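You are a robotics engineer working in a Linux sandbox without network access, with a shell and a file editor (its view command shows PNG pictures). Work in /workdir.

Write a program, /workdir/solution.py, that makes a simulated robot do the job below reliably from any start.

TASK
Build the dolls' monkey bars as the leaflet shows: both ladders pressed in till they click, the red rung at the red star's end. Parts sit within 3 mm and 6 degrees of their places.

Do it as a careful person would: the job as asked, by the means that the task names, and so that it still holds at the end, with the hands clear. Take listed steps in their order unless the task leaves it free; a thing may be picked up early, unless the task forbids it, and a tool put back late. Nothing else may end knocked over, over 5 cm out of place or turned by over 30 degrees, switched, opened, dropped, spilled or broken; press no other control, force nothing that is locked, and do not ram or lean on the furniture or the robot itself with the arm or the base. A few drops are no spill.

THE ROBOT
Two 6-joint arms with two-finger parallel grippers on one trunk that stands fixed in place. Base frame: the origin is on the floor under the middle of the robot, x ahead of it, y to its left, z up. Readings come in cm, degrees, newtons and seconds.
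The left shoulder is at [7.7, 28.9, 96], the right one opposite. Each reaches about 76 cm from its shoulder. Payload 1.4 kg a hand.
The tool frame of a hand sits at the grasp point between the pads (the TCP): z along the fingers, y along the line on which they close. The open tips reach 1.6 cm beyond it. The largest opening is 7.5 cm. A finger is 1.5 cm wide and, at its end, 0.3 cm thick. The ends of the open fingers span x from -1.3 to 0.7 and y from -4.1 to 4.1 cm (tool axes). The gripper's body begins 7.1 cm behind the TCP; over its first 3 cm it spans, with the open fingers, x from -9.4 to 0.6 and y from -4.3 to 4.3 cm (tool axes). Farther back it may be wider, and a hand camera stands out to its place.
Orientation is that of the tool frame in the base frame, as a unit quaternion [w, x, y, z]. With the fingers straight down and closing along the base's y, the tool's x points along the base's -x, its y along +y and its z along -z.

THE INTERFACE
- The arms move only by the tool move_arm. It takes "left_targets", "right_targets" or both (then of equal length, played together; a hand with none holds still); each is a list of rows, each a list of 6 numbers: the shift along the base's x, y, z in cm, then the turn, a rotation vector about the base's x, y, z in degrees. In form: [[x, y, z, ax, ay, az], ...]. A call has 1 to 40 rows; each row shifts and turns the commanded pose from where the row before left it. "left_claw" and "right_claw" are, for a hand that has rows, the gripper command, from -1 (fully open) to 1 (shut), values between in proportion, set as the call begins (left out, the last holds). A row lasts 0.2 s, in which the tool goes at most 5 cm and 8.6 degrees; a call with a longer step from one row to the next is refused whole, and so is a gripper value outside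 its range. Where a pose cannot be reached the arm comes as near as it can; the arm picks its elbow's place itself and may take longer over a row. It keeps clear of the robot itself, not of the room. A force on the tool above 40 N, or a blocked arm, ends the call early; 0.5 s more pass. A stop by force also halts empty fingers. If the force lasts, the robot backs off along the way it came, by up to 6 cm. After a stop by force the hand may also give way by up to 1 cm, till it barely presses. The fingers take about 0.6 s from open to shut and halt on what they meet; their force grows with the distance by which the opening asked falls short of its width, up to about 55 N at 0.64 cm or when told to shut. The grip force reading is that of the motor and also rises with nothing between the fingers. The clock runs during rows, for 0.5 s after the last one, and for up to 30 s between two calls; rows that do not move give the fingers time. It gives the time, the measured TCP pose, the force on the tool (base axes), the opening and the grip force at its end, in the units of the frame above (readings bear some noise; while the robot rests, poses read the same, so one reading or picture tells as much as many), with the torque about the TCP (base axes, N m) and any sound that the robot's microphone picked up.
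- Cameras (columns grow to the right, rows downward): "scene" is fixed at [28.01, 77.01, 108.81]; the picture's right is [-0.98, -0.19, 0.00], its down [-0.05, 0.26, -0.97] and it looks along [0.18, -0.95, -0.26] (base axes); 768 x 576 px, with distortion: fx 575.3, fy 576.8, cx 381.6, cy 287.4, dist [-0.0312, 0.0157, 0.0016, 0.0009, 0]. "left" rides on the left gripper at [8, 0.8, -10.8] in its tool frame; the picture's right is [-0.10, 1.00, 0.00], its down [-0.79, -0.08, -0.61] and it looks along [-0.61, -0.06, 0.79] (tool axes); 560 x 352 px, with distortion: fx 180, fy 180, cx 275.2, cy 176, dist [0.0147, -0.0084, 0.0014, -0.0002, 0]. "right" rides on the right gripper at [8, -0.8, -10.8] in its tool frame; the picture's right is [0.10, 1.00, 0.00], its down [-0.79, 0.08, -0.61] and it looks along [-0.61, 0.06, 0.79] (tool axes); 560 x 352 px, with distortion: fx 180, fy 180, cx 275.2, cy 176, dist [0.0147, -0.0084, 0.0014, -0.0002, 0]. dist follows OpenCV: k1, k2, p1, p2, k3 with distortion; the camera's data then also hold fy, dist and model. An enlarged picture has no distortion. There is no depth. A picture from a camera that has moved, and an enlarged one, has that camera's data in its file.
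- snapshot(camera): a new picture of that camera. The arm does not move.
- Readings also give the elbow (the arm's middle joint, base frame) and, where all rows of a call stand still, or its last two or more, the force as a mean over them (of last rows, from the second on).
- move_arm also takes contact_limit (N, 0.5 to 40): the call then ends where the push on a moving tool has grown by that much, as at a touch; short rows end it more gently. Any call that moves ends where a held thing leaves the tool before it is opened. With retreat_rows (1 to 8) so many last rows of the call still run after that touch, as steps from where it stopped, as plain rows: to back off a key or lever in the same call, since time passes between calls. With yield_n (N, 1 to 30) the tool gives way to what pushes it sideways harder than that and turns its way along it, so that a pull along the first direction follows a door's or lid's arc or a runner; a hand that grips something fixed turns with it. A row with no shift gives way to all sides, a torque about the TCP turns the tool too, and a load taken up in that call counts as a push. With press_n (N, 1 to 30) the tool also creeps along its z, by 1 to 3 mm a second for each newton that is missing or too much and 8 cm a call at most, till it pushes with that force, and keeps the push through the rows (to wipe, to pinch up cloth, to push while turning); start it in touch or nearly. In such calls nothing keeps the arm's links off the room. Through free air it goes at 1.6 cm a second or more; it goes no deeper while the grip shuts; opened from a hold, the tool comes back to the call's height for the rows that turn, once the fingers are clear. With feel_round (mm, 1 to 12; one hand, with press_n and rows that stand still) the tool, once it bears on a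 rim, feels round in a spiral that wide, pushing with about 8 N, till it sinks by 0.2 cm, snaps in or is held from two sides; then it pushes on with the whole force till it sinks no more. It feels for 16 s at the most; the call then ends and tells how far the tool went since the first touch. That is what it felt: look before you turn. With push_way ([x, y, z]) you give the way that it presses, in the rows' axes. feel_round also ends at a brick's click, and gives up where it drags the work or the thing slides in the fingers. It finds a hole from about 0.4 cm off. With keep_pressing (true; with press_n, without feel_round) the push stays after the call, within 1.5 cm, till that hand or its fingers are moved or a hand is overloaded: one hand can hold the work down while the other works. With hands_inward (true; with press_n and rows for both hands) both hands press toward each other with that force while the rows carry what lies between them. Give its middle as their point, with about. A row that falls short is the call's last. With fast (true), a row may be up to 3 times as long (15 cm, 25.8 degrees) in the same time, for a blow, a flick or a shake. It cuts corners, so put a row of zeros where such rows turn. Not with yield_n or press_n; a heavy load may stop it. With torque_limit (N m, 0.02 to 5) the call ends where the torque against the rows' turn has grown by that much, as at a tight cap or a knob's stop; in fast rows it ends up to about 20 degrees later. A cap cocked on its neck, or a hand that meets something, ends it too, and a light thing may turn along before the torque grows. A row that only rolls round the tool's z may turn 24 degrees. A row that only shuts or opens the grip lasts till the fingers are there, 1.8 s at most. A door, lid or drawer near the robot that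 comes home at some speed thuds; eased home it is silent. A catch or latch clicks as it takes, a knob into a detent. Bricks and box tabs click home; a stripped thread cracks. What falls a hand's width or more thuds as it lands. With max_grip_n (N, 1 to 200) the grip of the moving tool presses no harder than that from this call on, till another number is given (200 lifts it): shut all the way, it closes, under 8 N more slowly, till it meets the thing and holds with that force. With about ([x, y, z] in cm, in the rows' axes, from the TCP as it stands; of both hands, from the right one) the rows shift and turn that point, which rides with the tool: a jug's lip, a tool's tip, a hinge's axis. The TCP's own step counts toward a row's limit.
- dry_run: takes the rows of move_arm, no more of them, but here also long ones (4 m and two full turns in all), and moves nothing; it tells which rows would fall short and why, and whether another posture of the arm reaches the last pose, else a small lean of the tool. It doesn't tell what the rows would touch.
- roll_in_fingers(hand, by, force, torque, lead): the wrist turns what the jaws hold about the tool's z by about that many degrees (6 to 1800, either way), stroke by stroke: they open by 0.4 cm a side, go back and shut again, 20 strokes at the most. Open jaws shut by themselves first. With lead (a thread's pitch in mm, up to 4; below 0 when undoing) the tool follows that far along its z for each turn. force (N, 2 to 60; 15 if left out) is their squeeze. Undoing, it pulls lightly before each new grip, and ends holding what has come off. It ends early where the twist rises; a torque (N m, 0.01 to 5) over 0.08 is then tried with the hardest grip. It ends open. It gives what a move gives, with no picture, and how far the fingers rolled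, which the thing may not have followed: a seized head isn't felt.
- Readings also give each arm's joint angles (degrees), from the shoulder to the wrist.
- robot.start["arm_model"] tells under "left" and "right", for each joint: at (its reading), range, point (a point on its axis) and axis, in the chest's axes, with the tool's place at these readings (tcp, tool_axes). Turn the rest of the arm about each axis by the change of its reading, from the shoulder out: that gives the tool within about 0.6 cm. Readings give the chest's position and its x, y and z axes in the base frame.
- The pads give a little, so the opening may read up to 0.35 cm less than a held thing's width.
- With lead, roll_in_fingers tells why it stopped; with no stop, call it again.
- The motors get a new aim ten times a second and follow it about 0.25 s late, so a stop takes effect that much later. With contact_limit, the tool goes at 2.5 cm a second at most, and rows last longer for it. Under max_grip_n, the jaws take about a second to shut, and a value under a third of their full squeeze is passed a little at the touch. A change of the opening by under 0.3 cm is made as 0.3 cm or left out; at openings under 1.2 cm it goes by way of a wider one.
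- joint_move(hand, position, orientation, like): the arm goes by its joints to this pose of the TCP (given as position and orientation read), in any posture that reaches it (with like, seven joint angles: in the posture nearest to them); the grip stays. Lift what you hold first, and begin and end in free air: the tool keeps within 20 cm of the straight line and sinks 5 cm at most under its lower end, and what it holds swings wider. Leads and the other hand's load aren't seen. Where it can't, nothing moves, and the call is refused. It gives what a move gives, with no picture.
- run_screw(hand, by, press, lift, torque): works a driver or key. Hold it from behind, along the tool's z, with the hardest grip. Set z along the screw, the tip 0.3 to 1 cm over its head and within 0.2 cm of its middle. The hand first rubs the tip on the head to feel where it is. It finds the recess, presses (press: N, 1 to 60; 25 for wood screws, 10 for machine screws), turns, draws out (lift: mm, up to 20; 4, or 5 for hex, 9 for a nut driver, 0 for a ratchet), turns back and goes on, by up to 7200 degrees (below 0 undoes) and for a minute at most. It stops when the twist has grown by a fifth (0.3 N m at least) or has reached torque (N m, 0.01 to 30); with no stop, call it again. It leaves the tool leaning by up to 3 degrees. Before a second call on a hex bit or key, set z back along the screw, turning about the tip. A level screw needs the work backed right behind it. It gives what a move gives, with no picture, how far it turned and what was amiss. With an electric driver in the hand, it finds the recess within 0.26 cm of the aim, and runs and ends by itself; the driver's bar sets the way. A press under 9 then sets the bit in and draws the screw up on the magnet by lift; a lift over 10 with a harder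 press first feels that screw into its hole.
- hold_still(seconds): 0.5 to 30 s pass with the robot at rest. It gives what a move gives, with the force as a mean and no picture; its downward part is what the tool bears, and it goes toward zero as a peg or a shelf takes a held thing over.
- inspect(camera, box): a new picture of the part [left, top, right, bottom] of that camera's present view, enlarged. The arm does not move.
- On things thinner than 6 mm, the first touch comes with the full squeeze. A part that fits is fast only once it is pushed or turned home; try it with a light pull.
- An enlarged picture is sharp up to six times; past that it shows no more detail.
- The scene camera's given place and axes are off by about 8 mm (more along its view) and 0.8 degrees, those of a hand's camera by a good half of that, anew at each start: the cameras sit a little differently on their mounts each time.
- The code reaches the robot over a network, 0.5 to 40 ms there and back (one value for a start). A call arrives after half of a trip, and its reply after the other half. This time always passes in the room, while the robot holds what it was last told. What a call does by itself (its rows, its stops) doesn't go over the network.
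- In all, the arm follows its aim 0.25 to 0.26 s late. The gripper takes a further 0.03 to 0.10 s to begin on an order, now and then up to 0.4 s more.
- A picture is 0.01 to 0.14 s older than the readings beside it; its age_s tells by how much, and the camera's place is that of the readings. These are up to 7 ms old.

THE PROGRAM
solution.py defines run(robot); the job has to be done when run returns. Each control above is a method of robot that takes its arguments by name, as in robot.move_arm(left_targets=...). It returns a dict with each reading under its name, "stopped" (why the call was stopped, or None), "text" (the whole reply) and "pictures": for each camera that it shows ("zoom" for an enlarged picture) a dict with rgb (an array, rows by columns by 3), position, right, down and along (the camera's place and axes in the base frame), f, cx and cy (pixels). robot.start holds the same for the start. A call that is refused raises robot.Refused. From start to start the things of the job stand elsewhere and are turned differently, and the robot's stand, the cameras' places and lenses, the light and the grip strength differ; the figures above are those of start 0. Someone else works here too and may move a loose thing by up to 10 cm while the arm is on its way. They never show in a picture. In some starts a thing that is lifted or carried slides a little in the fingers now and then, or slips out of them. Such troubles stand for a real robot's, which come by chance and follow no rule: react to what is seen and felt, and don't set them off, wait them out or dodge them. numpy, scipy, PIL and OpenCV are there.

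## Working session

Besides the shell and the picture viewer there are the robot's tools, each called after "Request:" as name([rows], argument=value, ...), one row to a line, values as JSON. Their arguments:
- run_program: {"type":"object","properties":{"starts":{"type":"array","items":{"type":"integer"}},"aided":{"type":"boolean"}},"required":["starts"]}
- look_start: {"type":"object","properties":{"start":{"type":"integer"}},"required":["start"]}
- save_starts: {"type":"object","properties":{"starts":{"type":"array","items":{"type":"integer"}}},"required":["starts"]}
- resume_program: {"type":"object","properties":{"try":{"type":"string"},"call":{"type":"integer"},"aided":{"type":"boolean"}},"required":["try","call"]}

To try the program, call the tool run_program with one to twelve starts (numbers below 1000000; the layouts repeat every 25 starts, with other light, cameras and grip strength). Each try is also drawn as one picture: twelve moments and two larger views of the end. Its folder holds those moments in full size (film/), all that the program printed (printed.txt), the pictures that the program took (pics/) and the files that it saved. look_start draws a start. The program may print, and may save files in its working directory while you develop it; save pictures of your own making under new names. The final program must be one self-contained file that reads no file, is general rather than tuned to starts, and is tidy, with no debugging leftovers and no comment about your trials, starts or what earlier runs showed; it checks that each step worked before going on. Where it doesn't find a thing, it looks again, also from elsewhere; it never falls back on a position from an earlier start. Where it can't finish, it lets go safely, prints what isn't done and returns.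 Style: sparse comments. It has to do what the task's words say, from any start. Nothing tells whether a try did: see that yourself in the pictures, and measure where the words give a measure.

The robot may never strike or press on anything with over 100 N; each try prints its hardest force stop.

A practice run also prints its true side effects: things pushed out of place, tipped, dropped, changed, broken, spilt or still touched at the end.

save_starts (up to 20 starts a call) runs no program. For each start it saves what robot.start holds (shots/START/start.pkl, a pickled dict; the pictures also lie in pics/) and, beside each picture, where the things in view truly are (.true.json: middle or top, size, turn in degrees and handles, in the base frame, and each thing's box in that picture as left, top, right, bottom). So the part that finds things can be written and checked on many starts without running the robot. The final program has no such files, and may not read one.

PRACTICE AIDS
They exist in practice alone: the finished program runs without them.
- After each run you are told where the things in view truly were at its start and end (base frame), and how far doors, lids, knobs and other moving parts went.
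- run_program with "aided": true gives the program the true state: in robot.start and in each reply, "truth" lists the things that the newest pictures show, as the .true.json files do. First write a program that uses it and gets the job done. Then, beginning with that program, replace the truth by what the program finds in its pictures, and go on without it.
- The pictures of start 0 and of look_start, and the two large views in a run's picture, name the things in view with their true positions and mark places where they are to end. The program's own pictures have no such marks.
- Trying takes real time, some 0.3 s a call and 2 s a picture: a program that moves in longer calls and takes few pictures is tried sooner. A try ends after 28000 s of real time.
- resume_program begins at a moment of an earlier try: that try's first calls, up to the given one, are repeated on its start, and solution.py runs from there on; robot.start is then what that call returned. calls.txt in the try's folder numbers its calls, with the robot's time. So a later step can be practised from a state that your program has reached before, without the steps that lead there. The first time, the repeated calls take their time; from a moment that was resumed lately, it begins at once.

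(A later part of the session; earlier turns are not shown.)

```bash
cd /workdir; cat src/h_world.py
```

```text
# ---------------------------------------------------------------- the table and what is on it

PARKED = (27, 36, 101)
SURVEY = (((27, 22, 100), -10, 0), ((36, 19, 100), -20, 25), ((39, 29, 100), 15, 25))
BASE_VIEWS = (((-24, 27, 26), -20), ((-16, 20, 31), 20), ((-23, 11, 29), 25), ((-25, 2, 27), -15), ((-31, 8, 24), 0))
LOOKOUTS = (((34, 16, 101), -15, 20), ((38, 29, 100), 10, 25), ((26, 18, 100), -20, 0), ((50, 17, 106), -15, 30))
LOW_VIEWS = (((-31, 12, 12), 0), ((-29, 2, 15), 15))
HUE_DRIFT = 18
LYING, SIGHTED = play((1, 1, 0.3), (1.5, 1.5, 6)), play((0.4, 0.4, 0.3), (1, 1, 0.5))
HOLDERS = {Ladder: [((-3.5, -6, 0), (3.5, 6, 1.8))],
           Rung: [((-3.75, -10.75, 0), (3.75, 10.75, 0.5))] + [((x - 0.4, -10, 0), (x + 0.4, 10, 2)) for x in (-PEG_X, PEG_X)]}


def pinched(tool):
    """The play of a part between flat pads: it may slide, but turns only about the line on which they close."""
    axes = np.kron(np.eye(2), tool[:3, :3])
    return axes @ play(0.6, (0.3, 4, 0.3)) @ axes.T


def footing(T):
    return shift(*T[:2, 3], TABLE) @ turn(z=heading(T[:3, 0]))


class Holder:
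    """The stand that the parts of one kind come in; it is known only by them. Seats are places along its y."""

    def __init__(self, kind):
        self.kind, self.T, self.seats = kind, None, {}

    def follow(self, parts):
        held = [part for part in parts if type(part) is self.kind and not part.place and part.T[2, 2] > 0.9
                and abs(part.T[2, 3] - part.rests[0][0][2, 3]) < 0.45]
        if held and (self.T is None or len(held) == len(self.seats)):
            middle = footing(pose(np.mean([part.T[:3, 3] for part in held], 0), held[0].T[:3, :3]))
            self.T = middle if self.T is None else (
                nearest([middle @ half for half in HALF_TURNS], self.T) @ shift(y=-np.mean(list(self.seats.values()))))
        self.seats = {part: apply(inv(self.T), part.T[:3, 3])[1] for part in held}

    def boxes(self):
        return [(self.T, box) for box in HOLDERS[self.kind] if self.T is not None]


class World:
    def __init__(self, rig):
        self.rig, self.base, self.leaflet = rig, None, None
        self.holders, self.places = [Holder(kind) for kind in HOLDERS], []
        self.unsure, self.last_seen, self.passed_over = [], {}, []
        self.parts = ([Ladder('ladder', LADDER) for _ in range(2)] + [Rail('rail', RAIL) for _ in range(2)]
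                      + [Rung(f'{colour} rung', rung_shape(colour if colour in HUES else 'warm')) for colour in RUNG_HUES])

    def known(self):
        return [part for part in self.parts if part.T is not None]

    def loose(self, name):
        return [part for part in self.known() if part.name == name and not part.place]

    def openings(self, part):
        """The free places, for parts of this kind, whose supports stand."""
        return [place for place in self.places if place.name.split()[-1] == part.name.split()[-1] and not place.part
                and all(support.part for support in place.supports)]

    def lodged(self, part):
        """Whether a loose part lies in or on the build."""
        return any(np.abs(part.misfit(place.pose())).max() < 3 for place in self.openings(part))

    def furniture(self):
        """The table, the robot's stand, and the leaflet, the other kit and the window around the base."""
        boxes = [((-50, -150, 0), (150, 150, TABLE)), ((-30, -45, 0), (17.5, 45, 87))]
        if self.leaflet is None:
            boxes += [((40, -150, 0), (150, 150, 91.5)), ((66, -150, 0), (150, 150, 104))]
        boxes = [(np.eye(4), box) for box in boxes]
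        if self.base is not None:
            around = [((26, -90, -1), (60, 90, 90)), ((-13, 44, -1), (60, 90, 11)), ((-90, -90, -1), (60, -54, 9)),
                      ((-90, -90, -1), (60, -63, 90))]
            boxes += [(pose(self.base.T[:3, 3]), box) for box in around]
            boxes += [(self.base.T, box) for box in BASE.boxes]
        if self.leaflet is not None:
            boxes.append(self.leaflet)
        return boxes

    def boxes(self, without=()):
        boxes = self.furniture() + [box for holder in self.holders for box in holder.boxes()]
        return boxes + self.unsure + [(part.T, part.shape.bounds) for part in self.known() if part not in without]

    def obstacles(self, without=(), more=()):
        return Obstacles(self.boxes(without) + list(more))

    def mates(self, part):
        """All parts in the holder that this one is in."""
        return next((holder.seats for holder in self.holders if part in holder.seats), ())

    def lose(self, part):
        """Forgets where a part is, and the others in its holder; the arms keep off where they may now be."""
        mates = self.mates(part)
        for lost in [other for other in self.known() if other is part or other in mates]:
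            if mates:
                self.unsure.append((footing(lost.T), np.array([(-12, -12, 0), (12, 12, lost.shape.bounds[1, 2] + 2)])))
            if lost.place:
                lost.place.part = None
            self.last_seen[lost], lost.T, lost.place = lost.T, None, None

    def lifted(self, part):
        for holder in self.holders:
            holder.seats.pop(part, None)

    def room(self, arm):
        """A test of how much room a posture leaves this arm and its load."""
        obstacles, other = self.obstacles([arm.load]), self.rig.other(arm).laden()

        def room(q):
            balls = arm.laden(q)
            return min(obstacles.room(balls[5:]), room_between(balls, other))

        return room

    def move(self, arm, q, first=True):
        """Takes an arm to a posture; with the right of way, the other arm makes room if it has to."""
        other = self.rig.other(arm)
        if q is None:
            raise Setback('a pose is out of reach')
        free = room_between(arm.laden(q), other.laden()) > (3 if first else 0)
        path = route(arm, q, self.room(arm)) if free else None
        if path is None and first:
            self.park(other)
            path = route(arm, q, self.room(arm))
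        while path is None and (first or free) and any(box[1, 0] > 4 for _, box in self.unsure):
            self.unsure = [(T, box * (0.75, 0.75, 1)) for T, box in self.unsure]
            path = route(arm, q, self.room(arm))
        if path is None:
            raise Setback('no free way for the arm')
        arm.travel(path)

    def park(self, arm):
        self.move(arm, arm.posture(reaching(np.multiply(PARKED, (1, arm.side, 1)), 0, 10)), False)

    def glimpse(self, arm, T, shots, glimpses):
        """Takes a wide picture from this pose, and a close one of the base where it shows."""
        q = arm.posture(T)
        if q is None or self.room(arm)(q) < 0:
            return
        self.move(arm, q)
        wide = arm.picture(arm.camera())
        shots.append((arm, arm.motors, wide))
        base = self.base and fit_base(wide, self.base.T)
        if not base or not base.seen(0.6, 60):
            base = spot_base(wide)
        if base:
            base = fit_base(arm.picture(wide.camera, apply(base.T, BASE.corners)), base.T)
        if base and base.seen(0.7, 200):
            glimpses.append((arm, arm.motors, inv(wide.camera.T) @ base.T))
            self.base = self.base or Body(BASE, shift(*base.T[:2, 3], BASE_TOP) @ turn(z=heading(base.T[:3, 0])))

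    def circle_base(self, arm, eyes, shots, glimpses):
        for (x, y, z), roll in eyes if self.base else ():
            middle = self.base.T[:3, 3]
            self.glimpse(arm, arm.looking(middle + (x, y * arm.side, z), middle, roll * arm.side), shots, glimpses)

    def survey(self):
        """Finds the base, calibrates both arms against it, and finds the parts."""
        arms, shots, glimpses, mounts = self.rig.arms, [], [], {}
        for arm in sorted(arms, key=lambda arm: abs(arm.T[1, 3])):
            self.park(arm)
        for arm in arms:
            for bearing in (0, -25, 20):
                self.move(arm, arm.posture(reaching((45, 28 * arm.side, 105), bearing * arm.side, 72)))
                mounts[arm] = fit_fingertips(arm)
                if mounts[arm] is not None:
                    break
            arm.grip(0.3)
            for (x, y, z), bearing, lean in SURVEY:
                self.glimpse(arm, reaching((x, y * arm.side, z), bearing * arm.side, lean), shots, glimpses)
            self.park(arm)
        for arm in arms:
            self.circle_base(arm, BASE_VIEWS, shots, glimpses)
            self.park(arm)
        if any(sum(owner is arm for owner, _, _ in glimpses) < 3 for arm in arms):
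            raise Setback('the base was not found')
        self.base = Body(BASE, calibrate(arms, mounts, glimpses))
        for arm, motors, view in shots:
            view.camera = Body(None, arm.kin.forward(motors + arm.offsets) @ arm.mount, CAMERA_PLAY)
        self.find([view for _, _, view in shots])
        for arm in arms:
            self.circle_base(arm, LOW_VIEWS, shots, glimpses)
            self.park(arm)
        self.base = Body(BASE, calibrate(arms, mounts, glimpses))
        self.places = places_on(self.base)

    def note_leaflet(self):
        """The leaflet stands behind the base and all that lies before it, and leaves room for what lies beside it."""
        x, y = self.base.T[:2, 3]
        corners = np.vstack([[x + 5.5, y, 0]] + [apply(part.T, part.shape.corners) for part in self.known()]) - (0, y, 0)
        before = np.abs(corners[:, 1] + 8) < 24
        front = max(corners[before, 0].max() + 1.5, self.leaflet[0][0, 3] if self.leaflet else 0)
        beside = corners[~before & (corners[:, 0] > front - 4), 1]
        low, high = max([-32, *beside[beside < 0] + 7]), min([16, *beside[beside > 0] - 7])
        self.leaflet = shift(front, y, TABLE) @ turn(y=20), ((0, low, 0), (10, high, 30))

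    def close_views(self, points):
        """Enlarged pictures of these points by the cameras that have them in view."""
        return [arm.picture(arm.camera(), points, 2.5) for arm in self.rig.arms
                if visible(arm, arm.q, points, self.rig.other(arm).balls()).mean() > 0.7]

    def search(self, shape, rests, views, hint=None):
        """Tries the likeliest spots of the wide views in enlarged pictures; returns the shape's pose and those, or None."""
        others, best, proof = [self.base] + self.known(), None, None
        least, fewest = (0.78, 100) if shape is RAIL else (0.6, 0)
        taken = self.passed_over + [other.middle() for other in self.known() if other.shape is shape]

        def fresh(T):
            return all(np.linalg.norm(apply(T, shape.middle) - p) > 2.2 for p in taken)

        def candidates():
            if hint is not None:
                yield from ((resting(hint, group), group) for group in rests if apart(resting(hint, group), hint)[1] < 30)
            spots = [sightings(shape, group[0], views, 8) for group in rests]
            for rank in range(8):
                yield from ((spot @ group[0], group) for group, found in zip(rests, spots) for spot in found[rank:rank + 1])

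        for T, group in candidates():
            close = self.close_views(apply(T, shape.corners)) if fresh(T) else None
            if not close:
                continue
            eye = close[0].camera.T[:3, 3]
            body = max((try_place(shape, other, LYING, close, others) for other in attitudes(T, group, eye)), key=Body.merit)
            if 0.2 < body.merit() < 0.88:
                body = hunt(body, on_table(group, eye), close, others)
            if fresh(body.T) and body.count > fewest and body.merit() > (best.merit() if best else least):
                best, proof = body, close
            if best and best.merit() > 0.72:
                break
        return best and (best.T, proof)

    def face_build(self):
        middle = apply(self.base.T, (0, 0, 11))
        for arm in self.rig.arms:
            self.move(arm, arm.posture(arm.looking(middle + (-19, 19 * arm.side, 17), middle)))

    def search_build(self, part):
        """Looks whether a part that was lost near the build has stayed on it."""
        near = [place for place in self.openings(part) if apart(place.pose(), self.last_seen[part])[0] < 9]
        if near:
            self.face_build()
        for place in near:
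            part.T = place.pose()
            self.look(self.rig.arms[0], part, [apply(part.T, part.shape.corners)], True)
            if part.merit() > 0.72 and self.lodged(part):
                if place.seats(part):
                    place.take(part)
                return
            part.T = None

    def find(self, views=()):
        """Looks for the lost parts on the build, then from one pair of lookouts after another."""
        views, ladders = list(views), self.parts[:2]
        for part in self.last_seen:
            if part.T is None:
                self.search_build(part)
        for (x, y, z), bearing, lean in LOOKOUTS:
            if len(self.known()) == len(self.parts):
                break
            for arm in self.rig.arms:
                q = arm.posture(reaching((x, y * arm.side, z), bearing * arm.side, lean))
                if self.room(arm)(q) > 0:
                    self.move(arm, q)
            views += [arm.picture(arm.camera()) for arm in self.rig.arms]
            if all(ladder.T is None for ladder in ladders):
                pair = self.search(LADDER_PAIR, [Ladder.rests[0][:1]], views)
                for ladder, row in zip(ladders, LADDER_ROWS if pair else ()):
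                    self.found(ladder, pair[0] @ shift(y=row), pair[1])
            for part in self.parts:
                sighted = part.T is None and self.search(part.shape, part.rests, views, self.last_seen.get(part))
                if sighted:
                    self.found(part, *sighted)
            self.name_rungs()
        self.unsure, self.passed_over = [], []
        self.note_leaflet()
        for holder in self.holders:
            holder.follow([part for part in self.known() if np.any(np.abs(part.T - self.base.T)[:2, 3] > (6, 13))])

    def found(self, part, T, views):
        part.T, part.hue = T, hue_of(T, views) if part.shape.colour == 'warm' else None

    def name_rungs(self):
        """Shares the names out among the warm rungs that are not built in, as their hues fit best."""
        rungs = [part for part in self.parts if part.shape.colour == 'warm' and not part.place]

        def misfits(names):
            return [0 if rung.T is None else hue_gap(rung.hue, RUNG_HUES[name.split()[0]]) for rung, name in zip(rungs, names)]

        best = min(itertools.permutations(rung.name for rung in rungs), key=lambda names: np.linalg.norm(misfits(names)))
        for rung, name, misfit in zip(rungs, best, misfits(best)):
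            rung.name, rung.T = name, rung.T if abs(misfit) < HUE_DRIFT else None

    def look(self, arm, part, spots, both=False, again=False):
        """Fits a part and the build in new pictures of some spots; tells whether the part was seen."""
        cameras = {viewer: viewer.camera() for viewer in (arm, self.rig.other(arm))[:1 + both]}
        views = [viewer.picture(camera, points) for viewer, camera in cameras.items() for points in spots
                 if visible(viewer, viewer.q, points, self.rig.other(viewer).balls()).mean() > 0.2]
        by_base = both or part is not arm.load and np.all(np.abs(apply(inv(self.base.T), part.middle())) < (12, 20, 20))
        built = [other for other in self.known() if other.place and other is not part and by_base]
        for other in built:
            other.anchor, other.freedom = other.matched(other.place.pose()), play(0.06, 0.4) if other.clicks else play(0.12, 1)
        if part is arm.load:
            part.T = part.anchor = inv(arm.drift if both else np.eye(4)) @ arm.T @ arm.squared_hold()
            part.freedom, seeds = pinched(arm.T), in_air(part)
        elif both:
            part.anchor, part.freedom, seeds = part.T, play(0.6, 4), in_air(part)
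        else:
            rests = min(part.rests, key=lambda group: np.dot(apart(resting(part.T, group), part.T), (10, 1)))
            level, seeds = resting(part.T, rests), on_table(rests, cameras[arm].T[:3, 3])
            part.anchor = level if apart(level, part.T)[1] < 4 else part.T
            part.freedom = SIGHTED if again else LYING
        bodies = [part] + built + [self.base] * int(by_base)
        screens = [body for body in [self.base] + self.known() if body not in bodies]
        before = {body: body.T for body in bodies}
        for viewer, camera in cameras.items():
            camera.T = inv(viewer.drift) @ camera.T if by_base else camera.T
        widening_fit(bodies, views, screens)
        if views and part.merit() < 0.74:
            best = hunt(part, seeds, views, bodies[1:] + screens)
            if best.share > 0.7 and best.merit() > part.merit() + 0.05 + 0.04 * apart(best.T, part.T)[0]:
                part.T, part.anchor = best.T, best.anchor
                fit(bodies, views, (0.4, 0.2, 0.1), screens)
        for body in bodies:
            body.T = body.T if body.seen(0.55) else before[body]
        for viewer, camera in cameras.items():
            viewer.drift = camera.anchor @ inv(camera.T) if camera.seen(0.5) else np.eye(4)
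        if part is arm.load and part.seen(0.55):
            arm.hold = inv(arm.T) @ arm.drift @ part.T
        if part.hue is not None and part is not arm.load and not both and part.seen(0.55):
            return abs(hue_gap(hue_of(part.T, views), part.hue)) < HUE_DRIFT
        return part.seen(0.55)

    def watch(self, worker, points, postures):
        """Brings the other hand's camera to where it sees these points from the side."""
        arm, target = self.rig.other(worker), points.mean(0)
        busy = np.vstack([worker.balls(q) for q in postures])
        room, side = self.room(arm), target - (worker.T @ worker.mount)[:3, 3]
        screens = [body for body in self.known() if body is not worker.load]

        def merit(q):
            if q is None or room(q) < 1 or room_between(arm.balls(q), busy) < 3.5:
                return -BARRED
            eye, shown = (arm.kin.forward(q) @ arm.mount)[:3, 3], visible(arm, q, points, busy)
            for body in screens:
                shown &= ~blocked(apply(inv(body.T), eye), apply(inv(body.T), points), body.shape.boxes)
            return 2 * shown.mean() + ramp(angle(target - eye, side), 0, 70) - np.linalg.norm(target - eye) / 50

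        options = [arm.posture(arm.looking(target + rot([0, 0, around * arm.side]) @ rot([0, -up, 0]) @ EX * far, target))
                   for around in (90, 105, 120, 140, 160) for up in (12, 24, 38) for far in (22, 29)]
        best = max(options, key=merit)
        path = route(arm, best, room) if merit(best) > max(merit(arm.q) + 0.2, -1) else None
        if path:
            arm.travel(path)
```

```bash
cd /workdir; head -c 5000 runs/032_start83/log.txt; echo; head -30 runs/032_start83/printed.txt; head -90 runs/032_start83/calls.txt | cut -c1-150
```

```text
looking: the base was not found
looking: the base was not found
looking: the base was not found
looking: the base was not found
looking: the base was not found
looking: the base was not found
   tried [53.38 22.1  74.57] 0.2 175
   tried [60.8  25.76 74.67] 0.21 213
   tried [ 69.52 -11.52  74.75] 0.08 37
   tried [62.16 45.4  74.69] 0.07 83
   tried [50.65 22.35 74.52] 0.09 99
   tried [56.58 27.31 74.59] 0.14 143
   tried [56.5  18.82 74.55] 0.17 171
  search 1 purple 20 None
   tried [55.22 24.88 73.86] 0.18 105
   tried [63.87 50.14 74.68] 0.06 47
   tried [54.23 20.12 74.21] 0.37 211
   tried [62.48 48.03 74.56] 0.09 61
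   tried [53.97 20.09 74.84] 0.38 234
   tried [56.88 21.41 74.7 ] 0.11 87
   tried [57.62 25.66 74.58] 0.26 171
   tried [66.02 40.25 74.58] 0.09 68
   tried [59.06 23.65 73.84] 0.1 63
   tried [56.85 21.48 74.57] 0.12 93
   tried [52.27 24.4  74.81] 0.35 223
   tried [82.61 46.31 74.66] 0.07 52
   tried [51.57 17.15 74.65] 0.11 70
   tried [73.67 30.02 74.62] 0.1 78
   tried [60.38 41.29 74.69] 0.17 116
  search 2 purple 10 None
   tried [55.26 24.91 73.89] 0.14 84
   tried [63.85 50.12 74.7 ] 0.07 50
   tried [54.23 20.11 74.19] 0.36 214
   tried [62.39 47.93 74.62] 0.1 64
   tried [53.99 20.08 74.83] 0.38 230
   tried [56.9  21.45 74.68] 0.1 81
   tried [57.57 25.64 73.98] 0.26 173
   tried [65.97 40.23 74.55] 0.09 68
   tried [57.99 23.71 74.59] 0.1 68
   tried [56.84 21.47 74.57] 0.13 99
   tried [53.09 24.7  74.56] 0.37 206
   tried [82.49 46.2  74.7 ] 0.06 47
   tried [51.58 17.15 74.65] 0.11 67
   tried [73.69 30.   74.62] 0.09 68
   tried [60.51 41.4  74.67] 0.18 119
  search 3 purple 10 None
  search 4 white 9 [43.87  4.17 74.85] 118 1
  search 5 white 9 [30.36 -1.98 74.85] 88 1
  search 6 warm 4 [ 51.87 -40.84  75.76] 0 0 hue 1
  search 7 warm 4 [ 51.92 -45.17  75.87] 0 1 hue 41
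   tried [ 51.82 -27.97  75.57] 0.71 186
   tried [ 57.53 -15.55  75.92] 0.14 22
   tried [ 69.92 -11.74  75.58] 0.36 77
   tried [ 57.25 -14.21  75.58] 0.11 22
   tried [ 73.56 -12.16  74.59] 0.16 18
  search 8 warm 4 [ 51.82 -27.97  75.57] 1 0 hue 23
  search 9 green 4 [ 51.94 -32.28  75.58] 1 0 hue 47
  search 10 blue 4 [ 51.93 -36.61  75.66] 1 0 hue -144
   tried [55.63 23.22 74.59] 0.56 190
   tried [62.33 26.94 74.69] 0.14 61
   tried [58.78 25.27 74.57] 0.26 95
   tried [ 69.72 -11.18  74.77] 0.04 51
   tried [62.56 46.32 74.66] 0.08 49
   tried [56.3  28.12 74.67] 0.09 37
   tried [50.74 22.59 74.63] 0.14 69
  search 11 purple 20 None
   tried [57.84 25.37 74.01] 0.46 89
   tried [63.62 50.32 74.59] 0.07 29
   tried [54.77 19.93 74.  ] 0.7 125
   tried [73.61 38.   74.62] 0.02 13
   tried [57.47 24.86 74.66] 0.16 65
   tried [65.55 39.37 74.6 ] 0.03 20
   tried [52.47 24.59 74.94] 0.38 142
   tried [67.29 48.66 74.6 ] 0.07 29
   tried [59.26 23.28 74.05] 0.05 14
   tried [62.84 35.66 74.61] 0.04 24
   tried [54.7  18.56 74.65] 0.07 27
   tried [66.35 34.38 74.58] 0.01 11
   tried [61.63 42.1  73.94] 0.1 34
   tried [57.94 28.79 74.59] 0.09 43
   tried [ 69.46 -15.64  74.71] 0.08 60
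  search 12 purple 10 [54.77 19.93 74.  ] 154 0
   tried [57.86 26.14 74.1 ] 0.57 120
   tried [63.6  50.35 74.62] 0.07 31
   tried [54.69 19.89 73.96] 0.83 61
   tried [63.64 49.77 74.64] 0.02 12
   tried [57.41 24.86 74.67] 0.14 61
   tried [65.49 39.4  74.6 ] 0.03 19
   tried [52.39 24.6  75.  ] 0.37 136
   tried [67.27 48.66 74.6 ] 0.06 26
   tried [58.32 23.34 74.71] 0.05 14
   tried [62.84 35.65 74.61] 0.03 22
   tried [57.25 20.88 74.6 ] 0.03 22
   tried [61.65 42.05 73.96] 0.1 35
   tried [73.56 26.24 74.59] 0.08 42
   tried [ 69.47 -15.64  74.71] 0.08 59
  search 13 purple 10 None
   tried [57.11 25.81 74.14] 0.54 149
   tried [78.67 44.83 74.6 ] 0.03 17
   tried [54.03 20.13 74.09] 0.8 78
   tried [73.11 37.92 74.6 ] 0.02 12
   tried [57.68 24.83 73.91] 0.34 107
   tried [66.67 48.65 74.63] 0.05 24
   tried [52.79 24.75 74.57] 0.42 167
   tried [57.34 26.38 74.65] 0.05 35
   tried [58.33 22.94 74.68] 0.11 26
   tried [57.25 20.65 74.64] 0.08 46
   tried [58.59 28.55 74.64] 0.09 37
   tried [58.59 28.55 74.64] 0.09 37
   tried [55.41 32.7  74.66] 0.04 16
   tried [61.16 42.89 74.04] 0.07 40
  search 14 purple 10 None
   tried [54.86 25.74 74.05] 0.07 25
   tried [63.34 50.15 74.62] 0.07 30
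   tried [54.42 20.07 74.17] 0.78 171
   tried [56.63 25.4  74.67] 0.67 69
   tried [61.52 43.29 73.98] 0.14 31
   tried [73.06 37.74 74.62] 0.08 27
   tried [56.02 24.98 74.93] 0.27 146
   tried [73.58 25.25 74.59] 0.05 22
   tried [54.19 20.38 74.57] 0.66 102
   tried [ 69.49 -15.68  74.69] 0.1 62
   tried [82.53 45.   74.57] 0.06 25
   tried [67.78 43.69 74.67] 0.14 78
   tried [66.29 34.71 74.59] 0.06 19
   tried [59.65 20.23 74.73] 0.18 97
  search 15 purple 10 [56.63 25.4  74.67] 152 89
  base [56.77 -5.6  75.2 ] -0.6 [-0.51  0.5   0.09 -1.04  0.2   0.19] [-0.45  0.82  0.23  0.88  0.83  0.21]
== t674 c628 ladder left cost 0.4 [ 0.8  -0.    7.67] lean 70 w 1.2 spin 0 from [54.76 19.95 81.95] 
  1 sight ladder s0.95/
looking: the base was not found
looking: the base was not found
looking: the base was not found
looking: the base was not found
looking: the base was not found
looking: the base was not found
ladder: no way was found to bring it there
Done.
1 3.4 s move_arm
2 6.1 s move_arm
3 9.3 s move_arm
4 10.2 s move_arm
5 10.2 s inspect
6 11.7 s move_arm
7 11.7 s inspect
8 12.9 s move_arm
9 16.2 s move_arm
10 16.3 s inspect
11 18.8 s move_arm
12 18.8 s inspect
13 21.5 s move_arm
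14 21.5 s inspect
15 21.9 s inspect
16 24.1 s move_arm
17 27.3 s move_arm
18 28.2 s move_arm
19 28.2 s inspect
20 29.9 s move_arm
21 29.9 s inspect
22 31.9 s move_arm
23 33.2 s move_arm
24 33.2 s inspect
25 34.7 s move_arm
26 34.7 s inspect
27 35.9 s move_arm
28 39.4 s move_arm
29 39.5 s inspect
30 42.0 s move_arm
31 42.0 s inspect
32 44.8 s move_arm
33 44.8 s inspect
34 45.2 s inspect
35 47.4 s move_arm
36 50.4 s move_arm
37 50.4 s inspect
38 53.4 s move_arm
39 53.4 s inspect
40 53.5 s inspect
41 55.5 s move_arm
42 55.5 s inspect
43 58.9 s move_arm
44 58.9 s inspect
45 61.3 s move_arm
46 61.3 s inspect
47 61.8 s inspect
48 65.6 s move_arm
49 68.1 s move_arm
50 68.2 s inspect
51 68.2 s inspect
52 70.8 s move_arm
53 70.9 s inspect
54 71.0 s inspect
55 73.0 s move_arm
56 73.0 s inspect
57 73.1 s inspect
58 76.0 s move_arm
59 76.1 s inspect
60 78.5 s move_arm
61 78.5 s inspect
62 79.0 s inspect
63 82.2 s move_arm
64 83.2 s move_arm
65 84.1 s move_arm
66 87.3 s move_arm
67 88.6 s move_arm
68 88.6 s inspect
69 89.9 s move_arm
70 89.9 s inspect
71 91.1 s move_arm
72 94.4 s move_arm
73 94.5 s inspect
74 97.0 s move_arm
75 97.1 s inspect
76 99.9 s move_arm
77 99.9 s inspect
78 100.5 s inspect
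79 102.7 s move_arm
80 105.8 s move_arm
81 107.2 s move_arm
82 107.2 s inspect
83 108.5 s move_arm
84 108.5 s inspect
85 109.7 s move_arm
86 113.0 s move_arm
87 113.0 s inspect
88 115.7 s move_arm
89 115.7 s inspect
90 116.2 s inspect
```

```bash
cd /workdir; cat src/c_see.py src/f_find.py
```

```text
# ---------------------------------------------------------------- fitting shapes to pictures

def play(shifts, turns):
    """Information matrix of a pose that is known within these shifts and turns."""
    return np.diag(1 / np.r_[np.ones(3) * shifts, np.ones(3) * turns] ** 2)


FIXED = play(1e-3, 1e-3)


class Body:
    """A shape (None for a camera) at a pose; a fit moves it as far as its play allows."""

    def __init__(self, shape, T, freedom=FIXED):
        self.shape, self.T, self.anchor, self.freedom = shape, T, T, freedom
        self.share, self.count, self.known = 0.0, 0, freedom

    def seen(self, share=0.6, count=35):
        return self.share >= share and self.count >= count

    def merit(self):
        """The share of the outline that was found, less for little of it in view and for straying from the anchor."""
        stray = gap(self.anchor, self.T)
        return self.share * self.count / (self.count + 10) - min(0.004 * stray @ self.freedom @ stray, 0.15)


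class View:
    """An undistorted picture, its camera, and how near the robot's own parts are at each pixel."""

    def __init__(self, picture, camera, tones):
        self.rgb, self.camera = tones[picture['rgb'], np.arange(3)], camera
        self.f, self.centre = picture['f'], np.array([picture['cx'], picture['cy']])
        self.size = np.array(self.rgb.shape[1::-1])
        self.cover = np.full(self.rgb.shape[:2], 1e3, np.float32)

    def project(self, points):
        c = apply(inv(self.camera.T), points)
        return c[..., :2] / np.maximum(c[..., 2:], 0.5) * self.f + self.centre, c[..., 2]

    def within(self, uv, margin=2):
        return np.all((uv > margin) & (uv < self.size - 1 - margin), -1)

    def sample(self, uv, image):
        flat = uv.reshape(-1, 2)
        padded = np.zeros((-(-len(flat) // 1024) * 1024, 2), np.float32)
        padded[:len(flat)] = flat
        out = cv2.remap(image, padded.reshape(-1, 1024, 2), None, cv2.INTER_LINEAR, borderMode=cv2.BORDER_REPLICATE)
        return out.reshape(-1, *image.shape[2:])[:len(flat)].reshape(*uv.shape[:-1], *image.shape[2:])

    def shows(self, uv, depth):
        return self.within(uv, 4) & (depth > 1) & (self.sample(uv, self.cover) > depth)

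    def fill(self, image, points, value):
        uv, depth = self.project(points)
        if np.sum(depth > 1) > 2:
            hull = cv2.convexHull(np.round(np.clip(uv[depth > 1], -2e4, 2e4) * 8).astype(np.int32))
            cv2.fillConvexPoly(image, hull, value, shift=3)

    def hide(self, pieces):
        depths = [max(self.project(p)[1].min() - 0.5, 0.0) for p in pieces]
        for k in np.argsort(depths)[::-1]:
            self.fill(self.cover, pieces[k], float(depths[k]))
        self.cover = cv2.erode(self.cover, np.ones((9, 9), np.uint8))


def blocked(eye, points, boxes):
    """Which sight lines from the eye to the points pass through one of the boxes (low and high corners)."""
    d = (points - eye)[:, None]
    d = np.where(np.abs(d) < 1e-9, 1e-9, d)
    a, b = (boxes[:, 0] - eye) / d, (boxes[:, 1] - eye) / d
    enter, leave = np.minimum(a, b).max(-1), np.maximum(a, b).min(-1)
    return ((enter < leave) & (leave > 0) & (enter < 1 - 0.12 / np.linalg.norm(d, axis=-1))).any(1)


def contour(body, view, others, spacing):
    """Visible outline samples: corner indices, blend between them, outward normals and the kind of each.

    The kind is 0 on the silhouette, or -1 where that lies against a thing of the same colour; marks count from 1.
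    """
    shape, eye = body.shape, view.camera.T[:3, 3]
    uv, depth = view.project(apply(body.T, shape.corners))
    if depth.min() > 1 and (np.any(uv.max(0) < 0) or np.any(uv.min(0) > view.size)):
        return np.zeros((0, 6))
    placed, local_eye = apply(body.T, shape.points), apply(inv(body.T), eye)
    uv, depth = view.project(placed)
    loops = [(piece[cv2.convexHull(uv[piece].astype(np.float32), returnPoints=False)[:, 0]], 0)
             for piece in shape.pieces if depth[piece].min() > 1]
    loops += [(loop, kind) for loop, facing, kind in shape.marks
              if depth[loop].min() > 1 and unit(local_eye - shape.points[loop[0]]) @ facing > 0.12]
    found = [np.zeros((0, 6))]
    for loop, kind in loops:
        if np.any(uv[loop].max(0) < 0) or np.any(uv[loop].min(0) > view.size):
            continue
        after = np.roll(loop, -1)
        edges = uv[after] - uv[loop]
        lengths = np.linalg.norm(edges, axis=1) + 1e-9
        ends = np.cumsum(lengths)
        at = np.arange(spacing / 2, min(ends[-1], 9000), spacing)
        k = np.searchsorted(ends, at)
        sense = np.sign(np.sum(uv[loop, 0] * edges[:, 1] - uv[loop, 1] * edges[:, 0]))
        t = 1 - (ends[k] - at) / lengths[k]
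        t = t * depth[loop[k]] / (t * depth[loop[k]] + (1 - t) * depth[after[k]])
        normal = sense * edges[k][:, ::-1] * [1, -1] / lengths[k, None]
        found.append(np.column_stack([loop[k], after[k], t, normal, np.full(len(k), kind)]))
    found = np.vstack(found)
    if len(found):
        found = found[view.shows(*view.project(apply(body.T, shape.between(found))))]
    if not len(found):
        return found
    local = shape.between(found)
    world, own = apply(body.T, local), np.zeros(view.cover.shape, np.uint8)
    for piece in shape.pieces:
        view.fill(own, placed[piece], 1)
    outside = view.sample(view.project(world)[0] + 2.2 * found[:, 3:5], own) == 0
    keep = np.where(found[:, 5] == 0, outside, ~blocked(local_eye, local, shape.boxes + [[0.02], [-0.02]]))
    if shape.ignored:
        keep &= ~shape.ignored(local, world[:, 2])
    for other in others:
        back = inv(other.T)
        keep &= ~blocked(apply(back, eye), apply(back, world), other.shape.boxes + [[-0.05], [0.05]])
        if other.shape.colour == shape.colour:
            against = blocked(apply(back, eye), apply(back, 9 * world - 8 * eye), other.shape.boxes + [[-0.2], [0.2]])
            found[against & (found[:, 5] == 0), 5] = -1
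    return found[keep]


class Edges:
    """For each outline sample of a body in a view, the three likeliest edges within reach (cm) along its normal."""

    def __init__(self, body, view, samples, reach):
        self.body, self.view = body, view
        self.local, self.normals, kinds = body.shape.between(samples), samples[:, 3:5], samples[:, 5]
        at, depth = view.project(apply(body.T, self.local))
        self.scale = view.f / np.median(depth)
        self.reach = int(np.clip(reach * self.scale, 3, 45))
        steps = np.arange(-self.reach - 3, self.reach + 4, dtype=np.float32)
        line = at[:, None] + steps[:, None] * self.normals[:, None]
        along = (self.normals[:, ::-1] * [1, -1])[:, None]
        colours = sum(view.sample(line + k * along, view.rgb) for k in (-1.3, 0, 1.3)) / 3
        slope = np.linalg.norm(ndimage.gaussian_filter1d(colours, 0.8, axis=1, order=1), axis=-1)
        inner, outer = (colours[:, :-6] + colours[:, 1:-5]) / 2, (colours[:, 6:] + colours[:, 5:-1]) / 2
        fits = np.zeros(inner.shape[:2])
        for kind in np.unique(kinds):
            test, these = body.shape.tests[max(int(kind), 0)], kinds == kind
            fits[these] = test(inner[these], outer[these]) if kind >= 0 else 0.3 * test(inner[these], 0 * outer[these])
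        before, here, after = slope[:, 2:-4], slope[:, 3:-3], slope[:, 4:-2]
        valid = (here > before) & (here >= after) & view.within(line[:, 3:-3])
        strengths = np.where(valid, fits * ramp(here, 0.006, 0.035) * (0.75 + np.minimum(here, 0.25)), 0)
        offsets = steps[3:-3] + 0.5 * (before - after) / np.minimum(before - 2 * here + after, -1e-9)
        best = np.argsort(-strengths, axis=1)[:, :3]
        self.strengths = np.take_along_axis(strengths, best, 1)
        self.edges = np.take_along_axis(offsets, best, 1) + np.sum(at * self.normals, 1, keepdims=True)
        self.grain = max(0.9, 0.025 * self.scale)

    def residuals(self, width):
        """Pixel distances to the edges, their weights, and their change with the body's shift and turn."""
        view, T = self.view, self.body.T
        world = apply(T, self.local)
        at, depth = view.project(world)
        off = self.edges - np.sum(at * self.normals, 1, keepdims=True)
        weights = self.strengths / (1 + (off / width) ** 2) ** 2
        k = weights.argmax(1)[:, None]
        inward = -np.sum(self.normals * (at - view.centre), 1, keepdims=True)
        g = np.hstack([self.normals * view.f, inward]) / depth[:, None] @ view.camera.T[:3, :3].T
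        J = np.hstack([g, np.radians(np.cross(world - T[:3, 3], g))])
        return np.take_along_axis(off, k, 1)[:, 0], np.take_along_axis(weights, k, 1)[:, 0], J

    def hits(self):
        off, weights, _ = self.residuals(1.6 * self.grain)
        return (np.abs(off) < 1.45 * self.grain) & (weights > 0.04)


def fit(bodies, views, reaches=(0.5, 0.25, 0.1), screens=()):
    """Moves bodies and cameras together till the outlines lie on the pictures' edges."""
    nodes = list(bodies) + list(dict.fromkeys(view.camera for view in views))
    slots = {node: np.arange(6 * k, 6 * k + 6) for k, node in enumerate(nodes)}
    for reach in reaches:
        found = []
        for body, view in itertools.product(bodies, views):
            others = [b for b in (*bodies, *screens) if b is not body]
            samples = contour(body, view, others, 4.0 if reach == reaches[-1] else 6.0)
            if len(samples) > 2:
                found.append(Edges(body, view, samples, reach))
        for narrowing in np.geomspace(0.8, 0.25, 4):
            info, pull = np.zeros((6 * len(nodes),) * 2), np.zeros(6 * len(nodes))
            for node, at in slots.items():
                info[np.ix_(at, at)] = node.freedom
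                pull[at] = node.freedom @ gap(node.T, node.anchor)
            for edges in found:
                width = max(edges.reach * narrowing, edges.grain)
                off, weights, J = edges.residuals(width)
                camera = edges.view.camera
                carried = np.vstack([lever(edges.body.T[:3, 3] - camera.T[:3, 3]), np.eye(6)[3:]])
                J, at = np.hstack([J, -J @ carried]), np.r_[slots[edges.body], slots[camera]]
                weights = weights / (1.5 * width) ** 2
                info[np.ix_(at, at)] += J.T @ (J * weights[:, None])
                pull[at] += J.T @ (off * weights)
            step = np.linalg.solve(info, pull)
            for node, at in slots.items():
                node.T = moved(node.T, step[at])
    doubt = np.linalg.inv(info)
    for node, at in slots.items():
        own = [edges for edges in found if node in (edges.body, edges.view.camera)]
        hits = np.concatenate([[]] + [edges.hits() for edges in own])
        node.count, node.share = int(hits.sum()), hits.sum() / max(len(hits), 1)
        for axis, end in node.shape.ends if node.shape and own else ():
            there = hits[np.abs(np.concatenate([edges.local[:, axis] for edges in own]) - end) < 1.2]
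            node.share = min(node.share, there.mean() + 0.25 if len(there) > 9 else 1)
        node.known = np.linalg.inv(doubt[np.ix_(at, at)])


def widening_fit(bodies, views, screens):
    """Fits with ever wider reach till the first body and the cameras agree well with the pictures; keeps the best."""
    cameras = list(dict.fromkeys(view.camera for view in views))
    start, results = {node: node.T for node in bodies + cameras}, []
    for reaches in ((0.3, 0.2, 0.1), (0.8, 0.4, 0.2, 0.1), (1.6, 1.0, 0.6, 0.3, 0.1)):
        for node, T in start.items():
            node.T = T
        fit(bodies, views, reaches, screens)
        merits = [bodies[0].merit()] + [camera.merit() for camera in cameras if camera.count]
        results.append((np.mean(merits), {node: dict(vars(node)) for node in start}))
        if min(merits) > 0.85:
            break
    for node, state in max(results, key=lambda result: result[0])[1].items():
        vars(node).update(state)


# ---------------------------------------------------------------- finding things and calibrating

CELL = 0.3
GRID = np.stack(np.meshgrid(np.arange(18, 78, CELL), np.arange(-58, 48, CELL), indexing='ij'), -1)


def plan_view(views, colour, levels):
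    """For each cell of the table, how well the pictures agree on the colour at these heights."""
    total, count = 0.0, 0
    for view in views:
        image = view.rgb.min(-1) if colour == 'white' else likeness(view.rgb, colour).astype(np.float32)
        for z in levels:
            uv, depth = view.project(np.dstack([GRID, np.full(GRID.shape[:2], z)]))
            shown = view.shows(uv, depth)
            total, count = total + shown * view.sample(uv, image), count + shown
    return (total / np.maximum(count, 1)).astype(np.float32)


def sightings(shape, rest, views, count):
    """The likeliest places and turns on the table of a shape that rests in this attitude and height."""
    points = apply(rest, shape.points)
    low, high = points[:, 2].min(), points[:, 2].max()
    plan = plan_view(views, shape.colour, np.linspace(low, high, 3 + int(high - low) // 4)[1:-1])
    half = int(np.linalg.norm(points[:, :2], axis=1).max() / CELL) + 7
    yaws, scores = np.arange(0, 180, 5.0), []
    for yaw in yaws:
        cells = np.round((apply(turn(z=yaw), points)[:, 1::-1] / CELL + half) * 8).astype(np.int32)
        inside = np.zeros((2 * half + 1,) * 2, np.uint8)
        for piece in shape.pieces:
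            cv2.fillConvexPoly(inside, cv2.convexHull(cells[piece]), 1, shift=3)
        distance = ndimage.distance_transform_edt(1 - inside)
        across = np.tensordot(rot([0, 0, yaw])[:2, 1], np.indices(inside.shape) - half, 1)
        rims = [(distance > 2) & (distance < 6) & (across * side > 0) for side in (-1, 1)]
        scores.append(np.min([cv2.filter2D(plan, -1, np.float32(inside / inside.sum() - rim / rim.sum()))
                              for rim in rims], 0))
    best, turns = np.max(scores, 0), yaws[np.argmax(scores, 0)]
    peaks = np.argwhere((best == ndimage.maximum_filter(best, 9)) & (best > 0.06))
    peaks = sorted(map(tuple, peaks), key=lambda cell: -best[cell])[:count]
    return [shift(*GRID[cell]) @ turn(z=turns[cell]) for cell in peaks]


def resting(T, rests):
    """The pose most like T of a thing that lies in one of these attitudes."""
    def pose_of(rest):
        spin = T[:3, :3] @ rest[:3, :3].T
        turned = turn(z=math.degrees(math.atan2(spin[1, 0] - spin[0, 1], spin[0, 0] + spin[1, 1]))) @ rest
        return pose(np.r_[T[:2, 3], rest[2, 3]], turned[:3, :3])

    return min(map(pose_of, rests), key=lambda other: np.dot(apart(other, T), (10, 1)))


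def attitudes(T, rests, eye):
    """The poses in each of these attitudes that lie on the same line of sight as T."""
    spot = resting(T, rests) @ inv(min(rests, key=lambda rest: np.linalg.norm(rest[2] - T[2])))
    slant = (eye - T[:3, 3]) / (eye[2] - T[2, 3]) * [1, 1, 0]
    return [pose(slant * (rest[2, 3] - T[2, 3])) @ spot @ rest for rest in rests]


def on_table(rests, eye):
    """Gives the poses to try around that of a thing that lies in one of these attitudes."""
    steps = [shift(x) for x in (1, -1, 2, -2, 3.4, -3.4)] + [shift(y=y) for y in (1.2, -1.2)]
    steps += [turn(z=by) for by in (9, -9, 20, -20)] + [shift(x) @ turn(z=by) for x in (-1.6, 1.6) for by in (-9, 9)]

    def seeds(T):
        rest = min(rests, key=lambda rest: np.linalg.norm(rest[2] - T[2]))
        return attitudes(T, rests, eye) + [resting(T, rests) @ inv(rest) @ step @ rest for step in steps]

    return seeds


def in_air(part):
    """Gives the poses to try around that of a part that may have shifted, turned, or ridden up at one end."""
    turns = [(key, 90 * EY / key[0] * rise / np.pi) for key in part.keys for rise in (0.9, 1.8)]
    turns += [(part.shape.middle, by * axis) for by in (-10, 10, -24, 24) for axis in part.turns]
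    steps = [pose(by * axis) for axis in np.eye(3) for by in (-1.3, 1.3)] + [shift(3.4), shift(-3.4)]
    steps += [pose(pivot) @ turn(*by) @ pose(-pivot) for pivot, by in turns]
    return lambda T: [T @ step for step in steps]


def notches_agree(T, views):
    """Whether light and dark alternate where a rail at this pose shows its notches, and not on its plain face."""
    votes = []
    for view, k in itertools.product(views, range(-2, 3)):
        eye = apply(inv(T), view.camera.T[:3, 3]) - k * NOTCH_PITCH * EX
        plain = unit(eye)[2] < -0.35
        line = np.outer(k * NOTCH_PITCH + np.linspace(-0.7, 0.7, 15), EX) + EZ * (-RAIL_HALF if plain else 0.75)
        uv, depth = view.project(apply(T, line))
        if view.shows(uv, depth).all():
            light = view.sample(uv, view.rgb).sum(-1)
            ripple = np.ptp(light) / light.max()
            votes.append(ripple < 0.22 if plain else ripple > 0.08)
    return 2 * sum(votes) >= len(votes)


def try_place(shape, T, freedom, views, screens):
    """A trial fit, which leaves the cameras of the views as they are."""
    body, views = Body(shape, T, freedom), [copy.copy(view) for view in views]
    cameras = {view.camera: Body(None, view.camera.T, CAMERA_PLAY) for view in views}
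    for view in views:
        view.camera = cameras[view.camera]
    fit([body], views, (1.2, 0.7, 0.4, 0.1), screens)
    if shape is RAIL and T[2, 3] < BASE_TOP + 2 and not notches_agree(body.T, views):
        body.share *= 0.7
    return body


def slid(body, views, screens):
    """The two poses along a body's length at which its outline lies best on the pictures' edges."""
    def agreement(T):
        trial = Body(body.shape, T)
        outlines = [(view, contour(trial, view, screens, 6.0)) for view in views]
        found = [Edges(trial, view, samples, 0.25) for view, samples in outlines if len(samples) > 2]
        weights = np.concatenate([[]] + [edges.residuals(edges.reach)[1] for edges in found])
        return weights.sum() / (len(weights) + 10)

    poses = [body.T @ shift(x) for x in np.arange(-0.7, 0.7, 0.025) * body.shape.bounds[1, 0]]
    scores = np.array([agreement(T) for T in poses])
    peaks = np.flatnonzero(scores == ndimage.maximum_filter1d(scores, 5))
    return [poses[k] for k in sorted(peaks, key=lambda k: -scores[k])[:2]]


def hunt(best, seeds, views, screens):
    """Fits a body anew from the seeds around its best pose so far, for as long as that helps."""
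    for _ in range(4):
        start = best
        for T in slid(start, views, screens) + seeds(start.T):
            best = max(best, try_place(best.shape, T, best.freedom, views, screens), key=Body.merit)
            if best.merit() > 0.88:
                return best
        if best.merit() < start.merit() + 0.04:
            break
    return best


def hue_of(T, views):
    """The hue of the warm rung at this pose, mostly from where it is neither pale nor overexposed."""
    points = apply(T, np.vstack([np.outer(np.linspace(-1.8, 1.8, 15), EX) + 0.3 * aside for aside in (EY, -EY, EZ, -EZ)]))
    rgb = np.vstack([view.sample(view.project(points)[0], view.rgb)[view.shows(*view.project(points))] for view in views])
    hue, sat, val = hsv(rgb)
    return min(np.angle(np.sum(sat ** 4 * (1.02 - val) * np.exp(1j * np.radians(hue))), deg=True), RUNG_HUES['yellow'] + 6)


def fit_base(view, guess):
    body = Body(BASE, guess, play(3, 5))
    view.camera.freedom = FIXED
    fit([body], [view], (2.5, 1.5, 0.8, 0.4, 0.1))
    return body


def spot_base(view):
    rest = shift(z=BASE_TOP)
    found = [fit_base(view, spot @ turn(z=half) @ rest) for spot in sightings(BASE, rest, [view], 2) for half in (0, 180)]
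    return max((body for body in found if body.seen(0.6, 60)), key=lambda body: body.count, default=None)


def fit_fingertips(arm):
    """Where the camera sits on the hand, as its pictures of the fingers tell."""
    known, anchor = play(0.8, 0.45), arm.T @ arm.mount
    seeds = [anchor @ shift(z=along) for along in (0, -0.8, 0.8, -1.6, 1.6)]
    for opening in (FULL_OPENING, 3.0):
        arm.grip(opening)
        fingers = Body(fingertip_shape(arm.opening), arm.T)
        view = arm.picture(arm.camera(), apply(arm.T, fingers.shape.points), 1.5)
        view.cover[:], cameras = 1e3, []
        for seed in seeds:
            view.camera = Body(None, seed, known)
            view.camera.anchor = anchor
            fit([fingers], [view], (0.8, 0.5, 0.25, 0.1))
            cameras.append(view.camera)
        best = max(cameras, key=lambda camera: camera.share)
        if not best.seen(0.55, 80):
            return None
        known, anchor, seeds = best.known, best.T, [best.T]
    return inv(arm.T) @ anchor


def calibrate(arms, mounts, glimpses):
    """Sets the arms' joint offsets, camera mounts and feet so that all glimpses of the base agree; returns its pose."""
    tips = np.array([[0, -2, 0.5], [0, 2, 0.5]])
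    usual = np.r_[1.5, 1.5, 1.5, 1.5, 2.5, 3.5, np.repeat([0.7, 0.45, 0.4, 0.6], 3)]

    def unpack(x):
        return shift(x[0], x[1], BASE_TOP) @ turn(z=x[2]), [
            (arm, offsets, moved(arm.mount, on_hand), Kinematics(moved(arm.drive.root, on_stand)))
            for arm, (offsets, on_hand, on_stand) in zip(arms, x[3:].reshape(2, 3, 6))]

    def misfit(x):
        (base, models), terms = unpack(x), [x[3:] / np.tile(usual, 2)]
        for arm, offsets, mount, kin in models:
            if mounts[arm] is not None:
                terms.append((apply(mount @ inv(mounts[arm]), tips) - tips).ravel() / 0.015)
            terms += [gap(base, kin.forward(motors + offsets) @ mount @ seen) / np.repeat([0.07, 0.12], 3)
                      for owner, motors, seen in glimpses if owner is arm]
        return np.concatenate(terms)

    arm, motors, seen = glimpses[0]
    first = arm.kin.forward(motors) @ arm.mount @ seen
    x = least_squares(misfit, np.r_[first[:2, 3], heading(first[:3, 0]), np.zeros(36)], ftol=1e-4).x
    base, models = unpack(least_squares(misfit, x, loss='soft_l1', f_scale=2, ftol=1e-4).x)
    for arm, offsets, mount, kin in models:
        arm.offsets, arm.mount, arm.kin = offsets, mount, kin
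    return base
```

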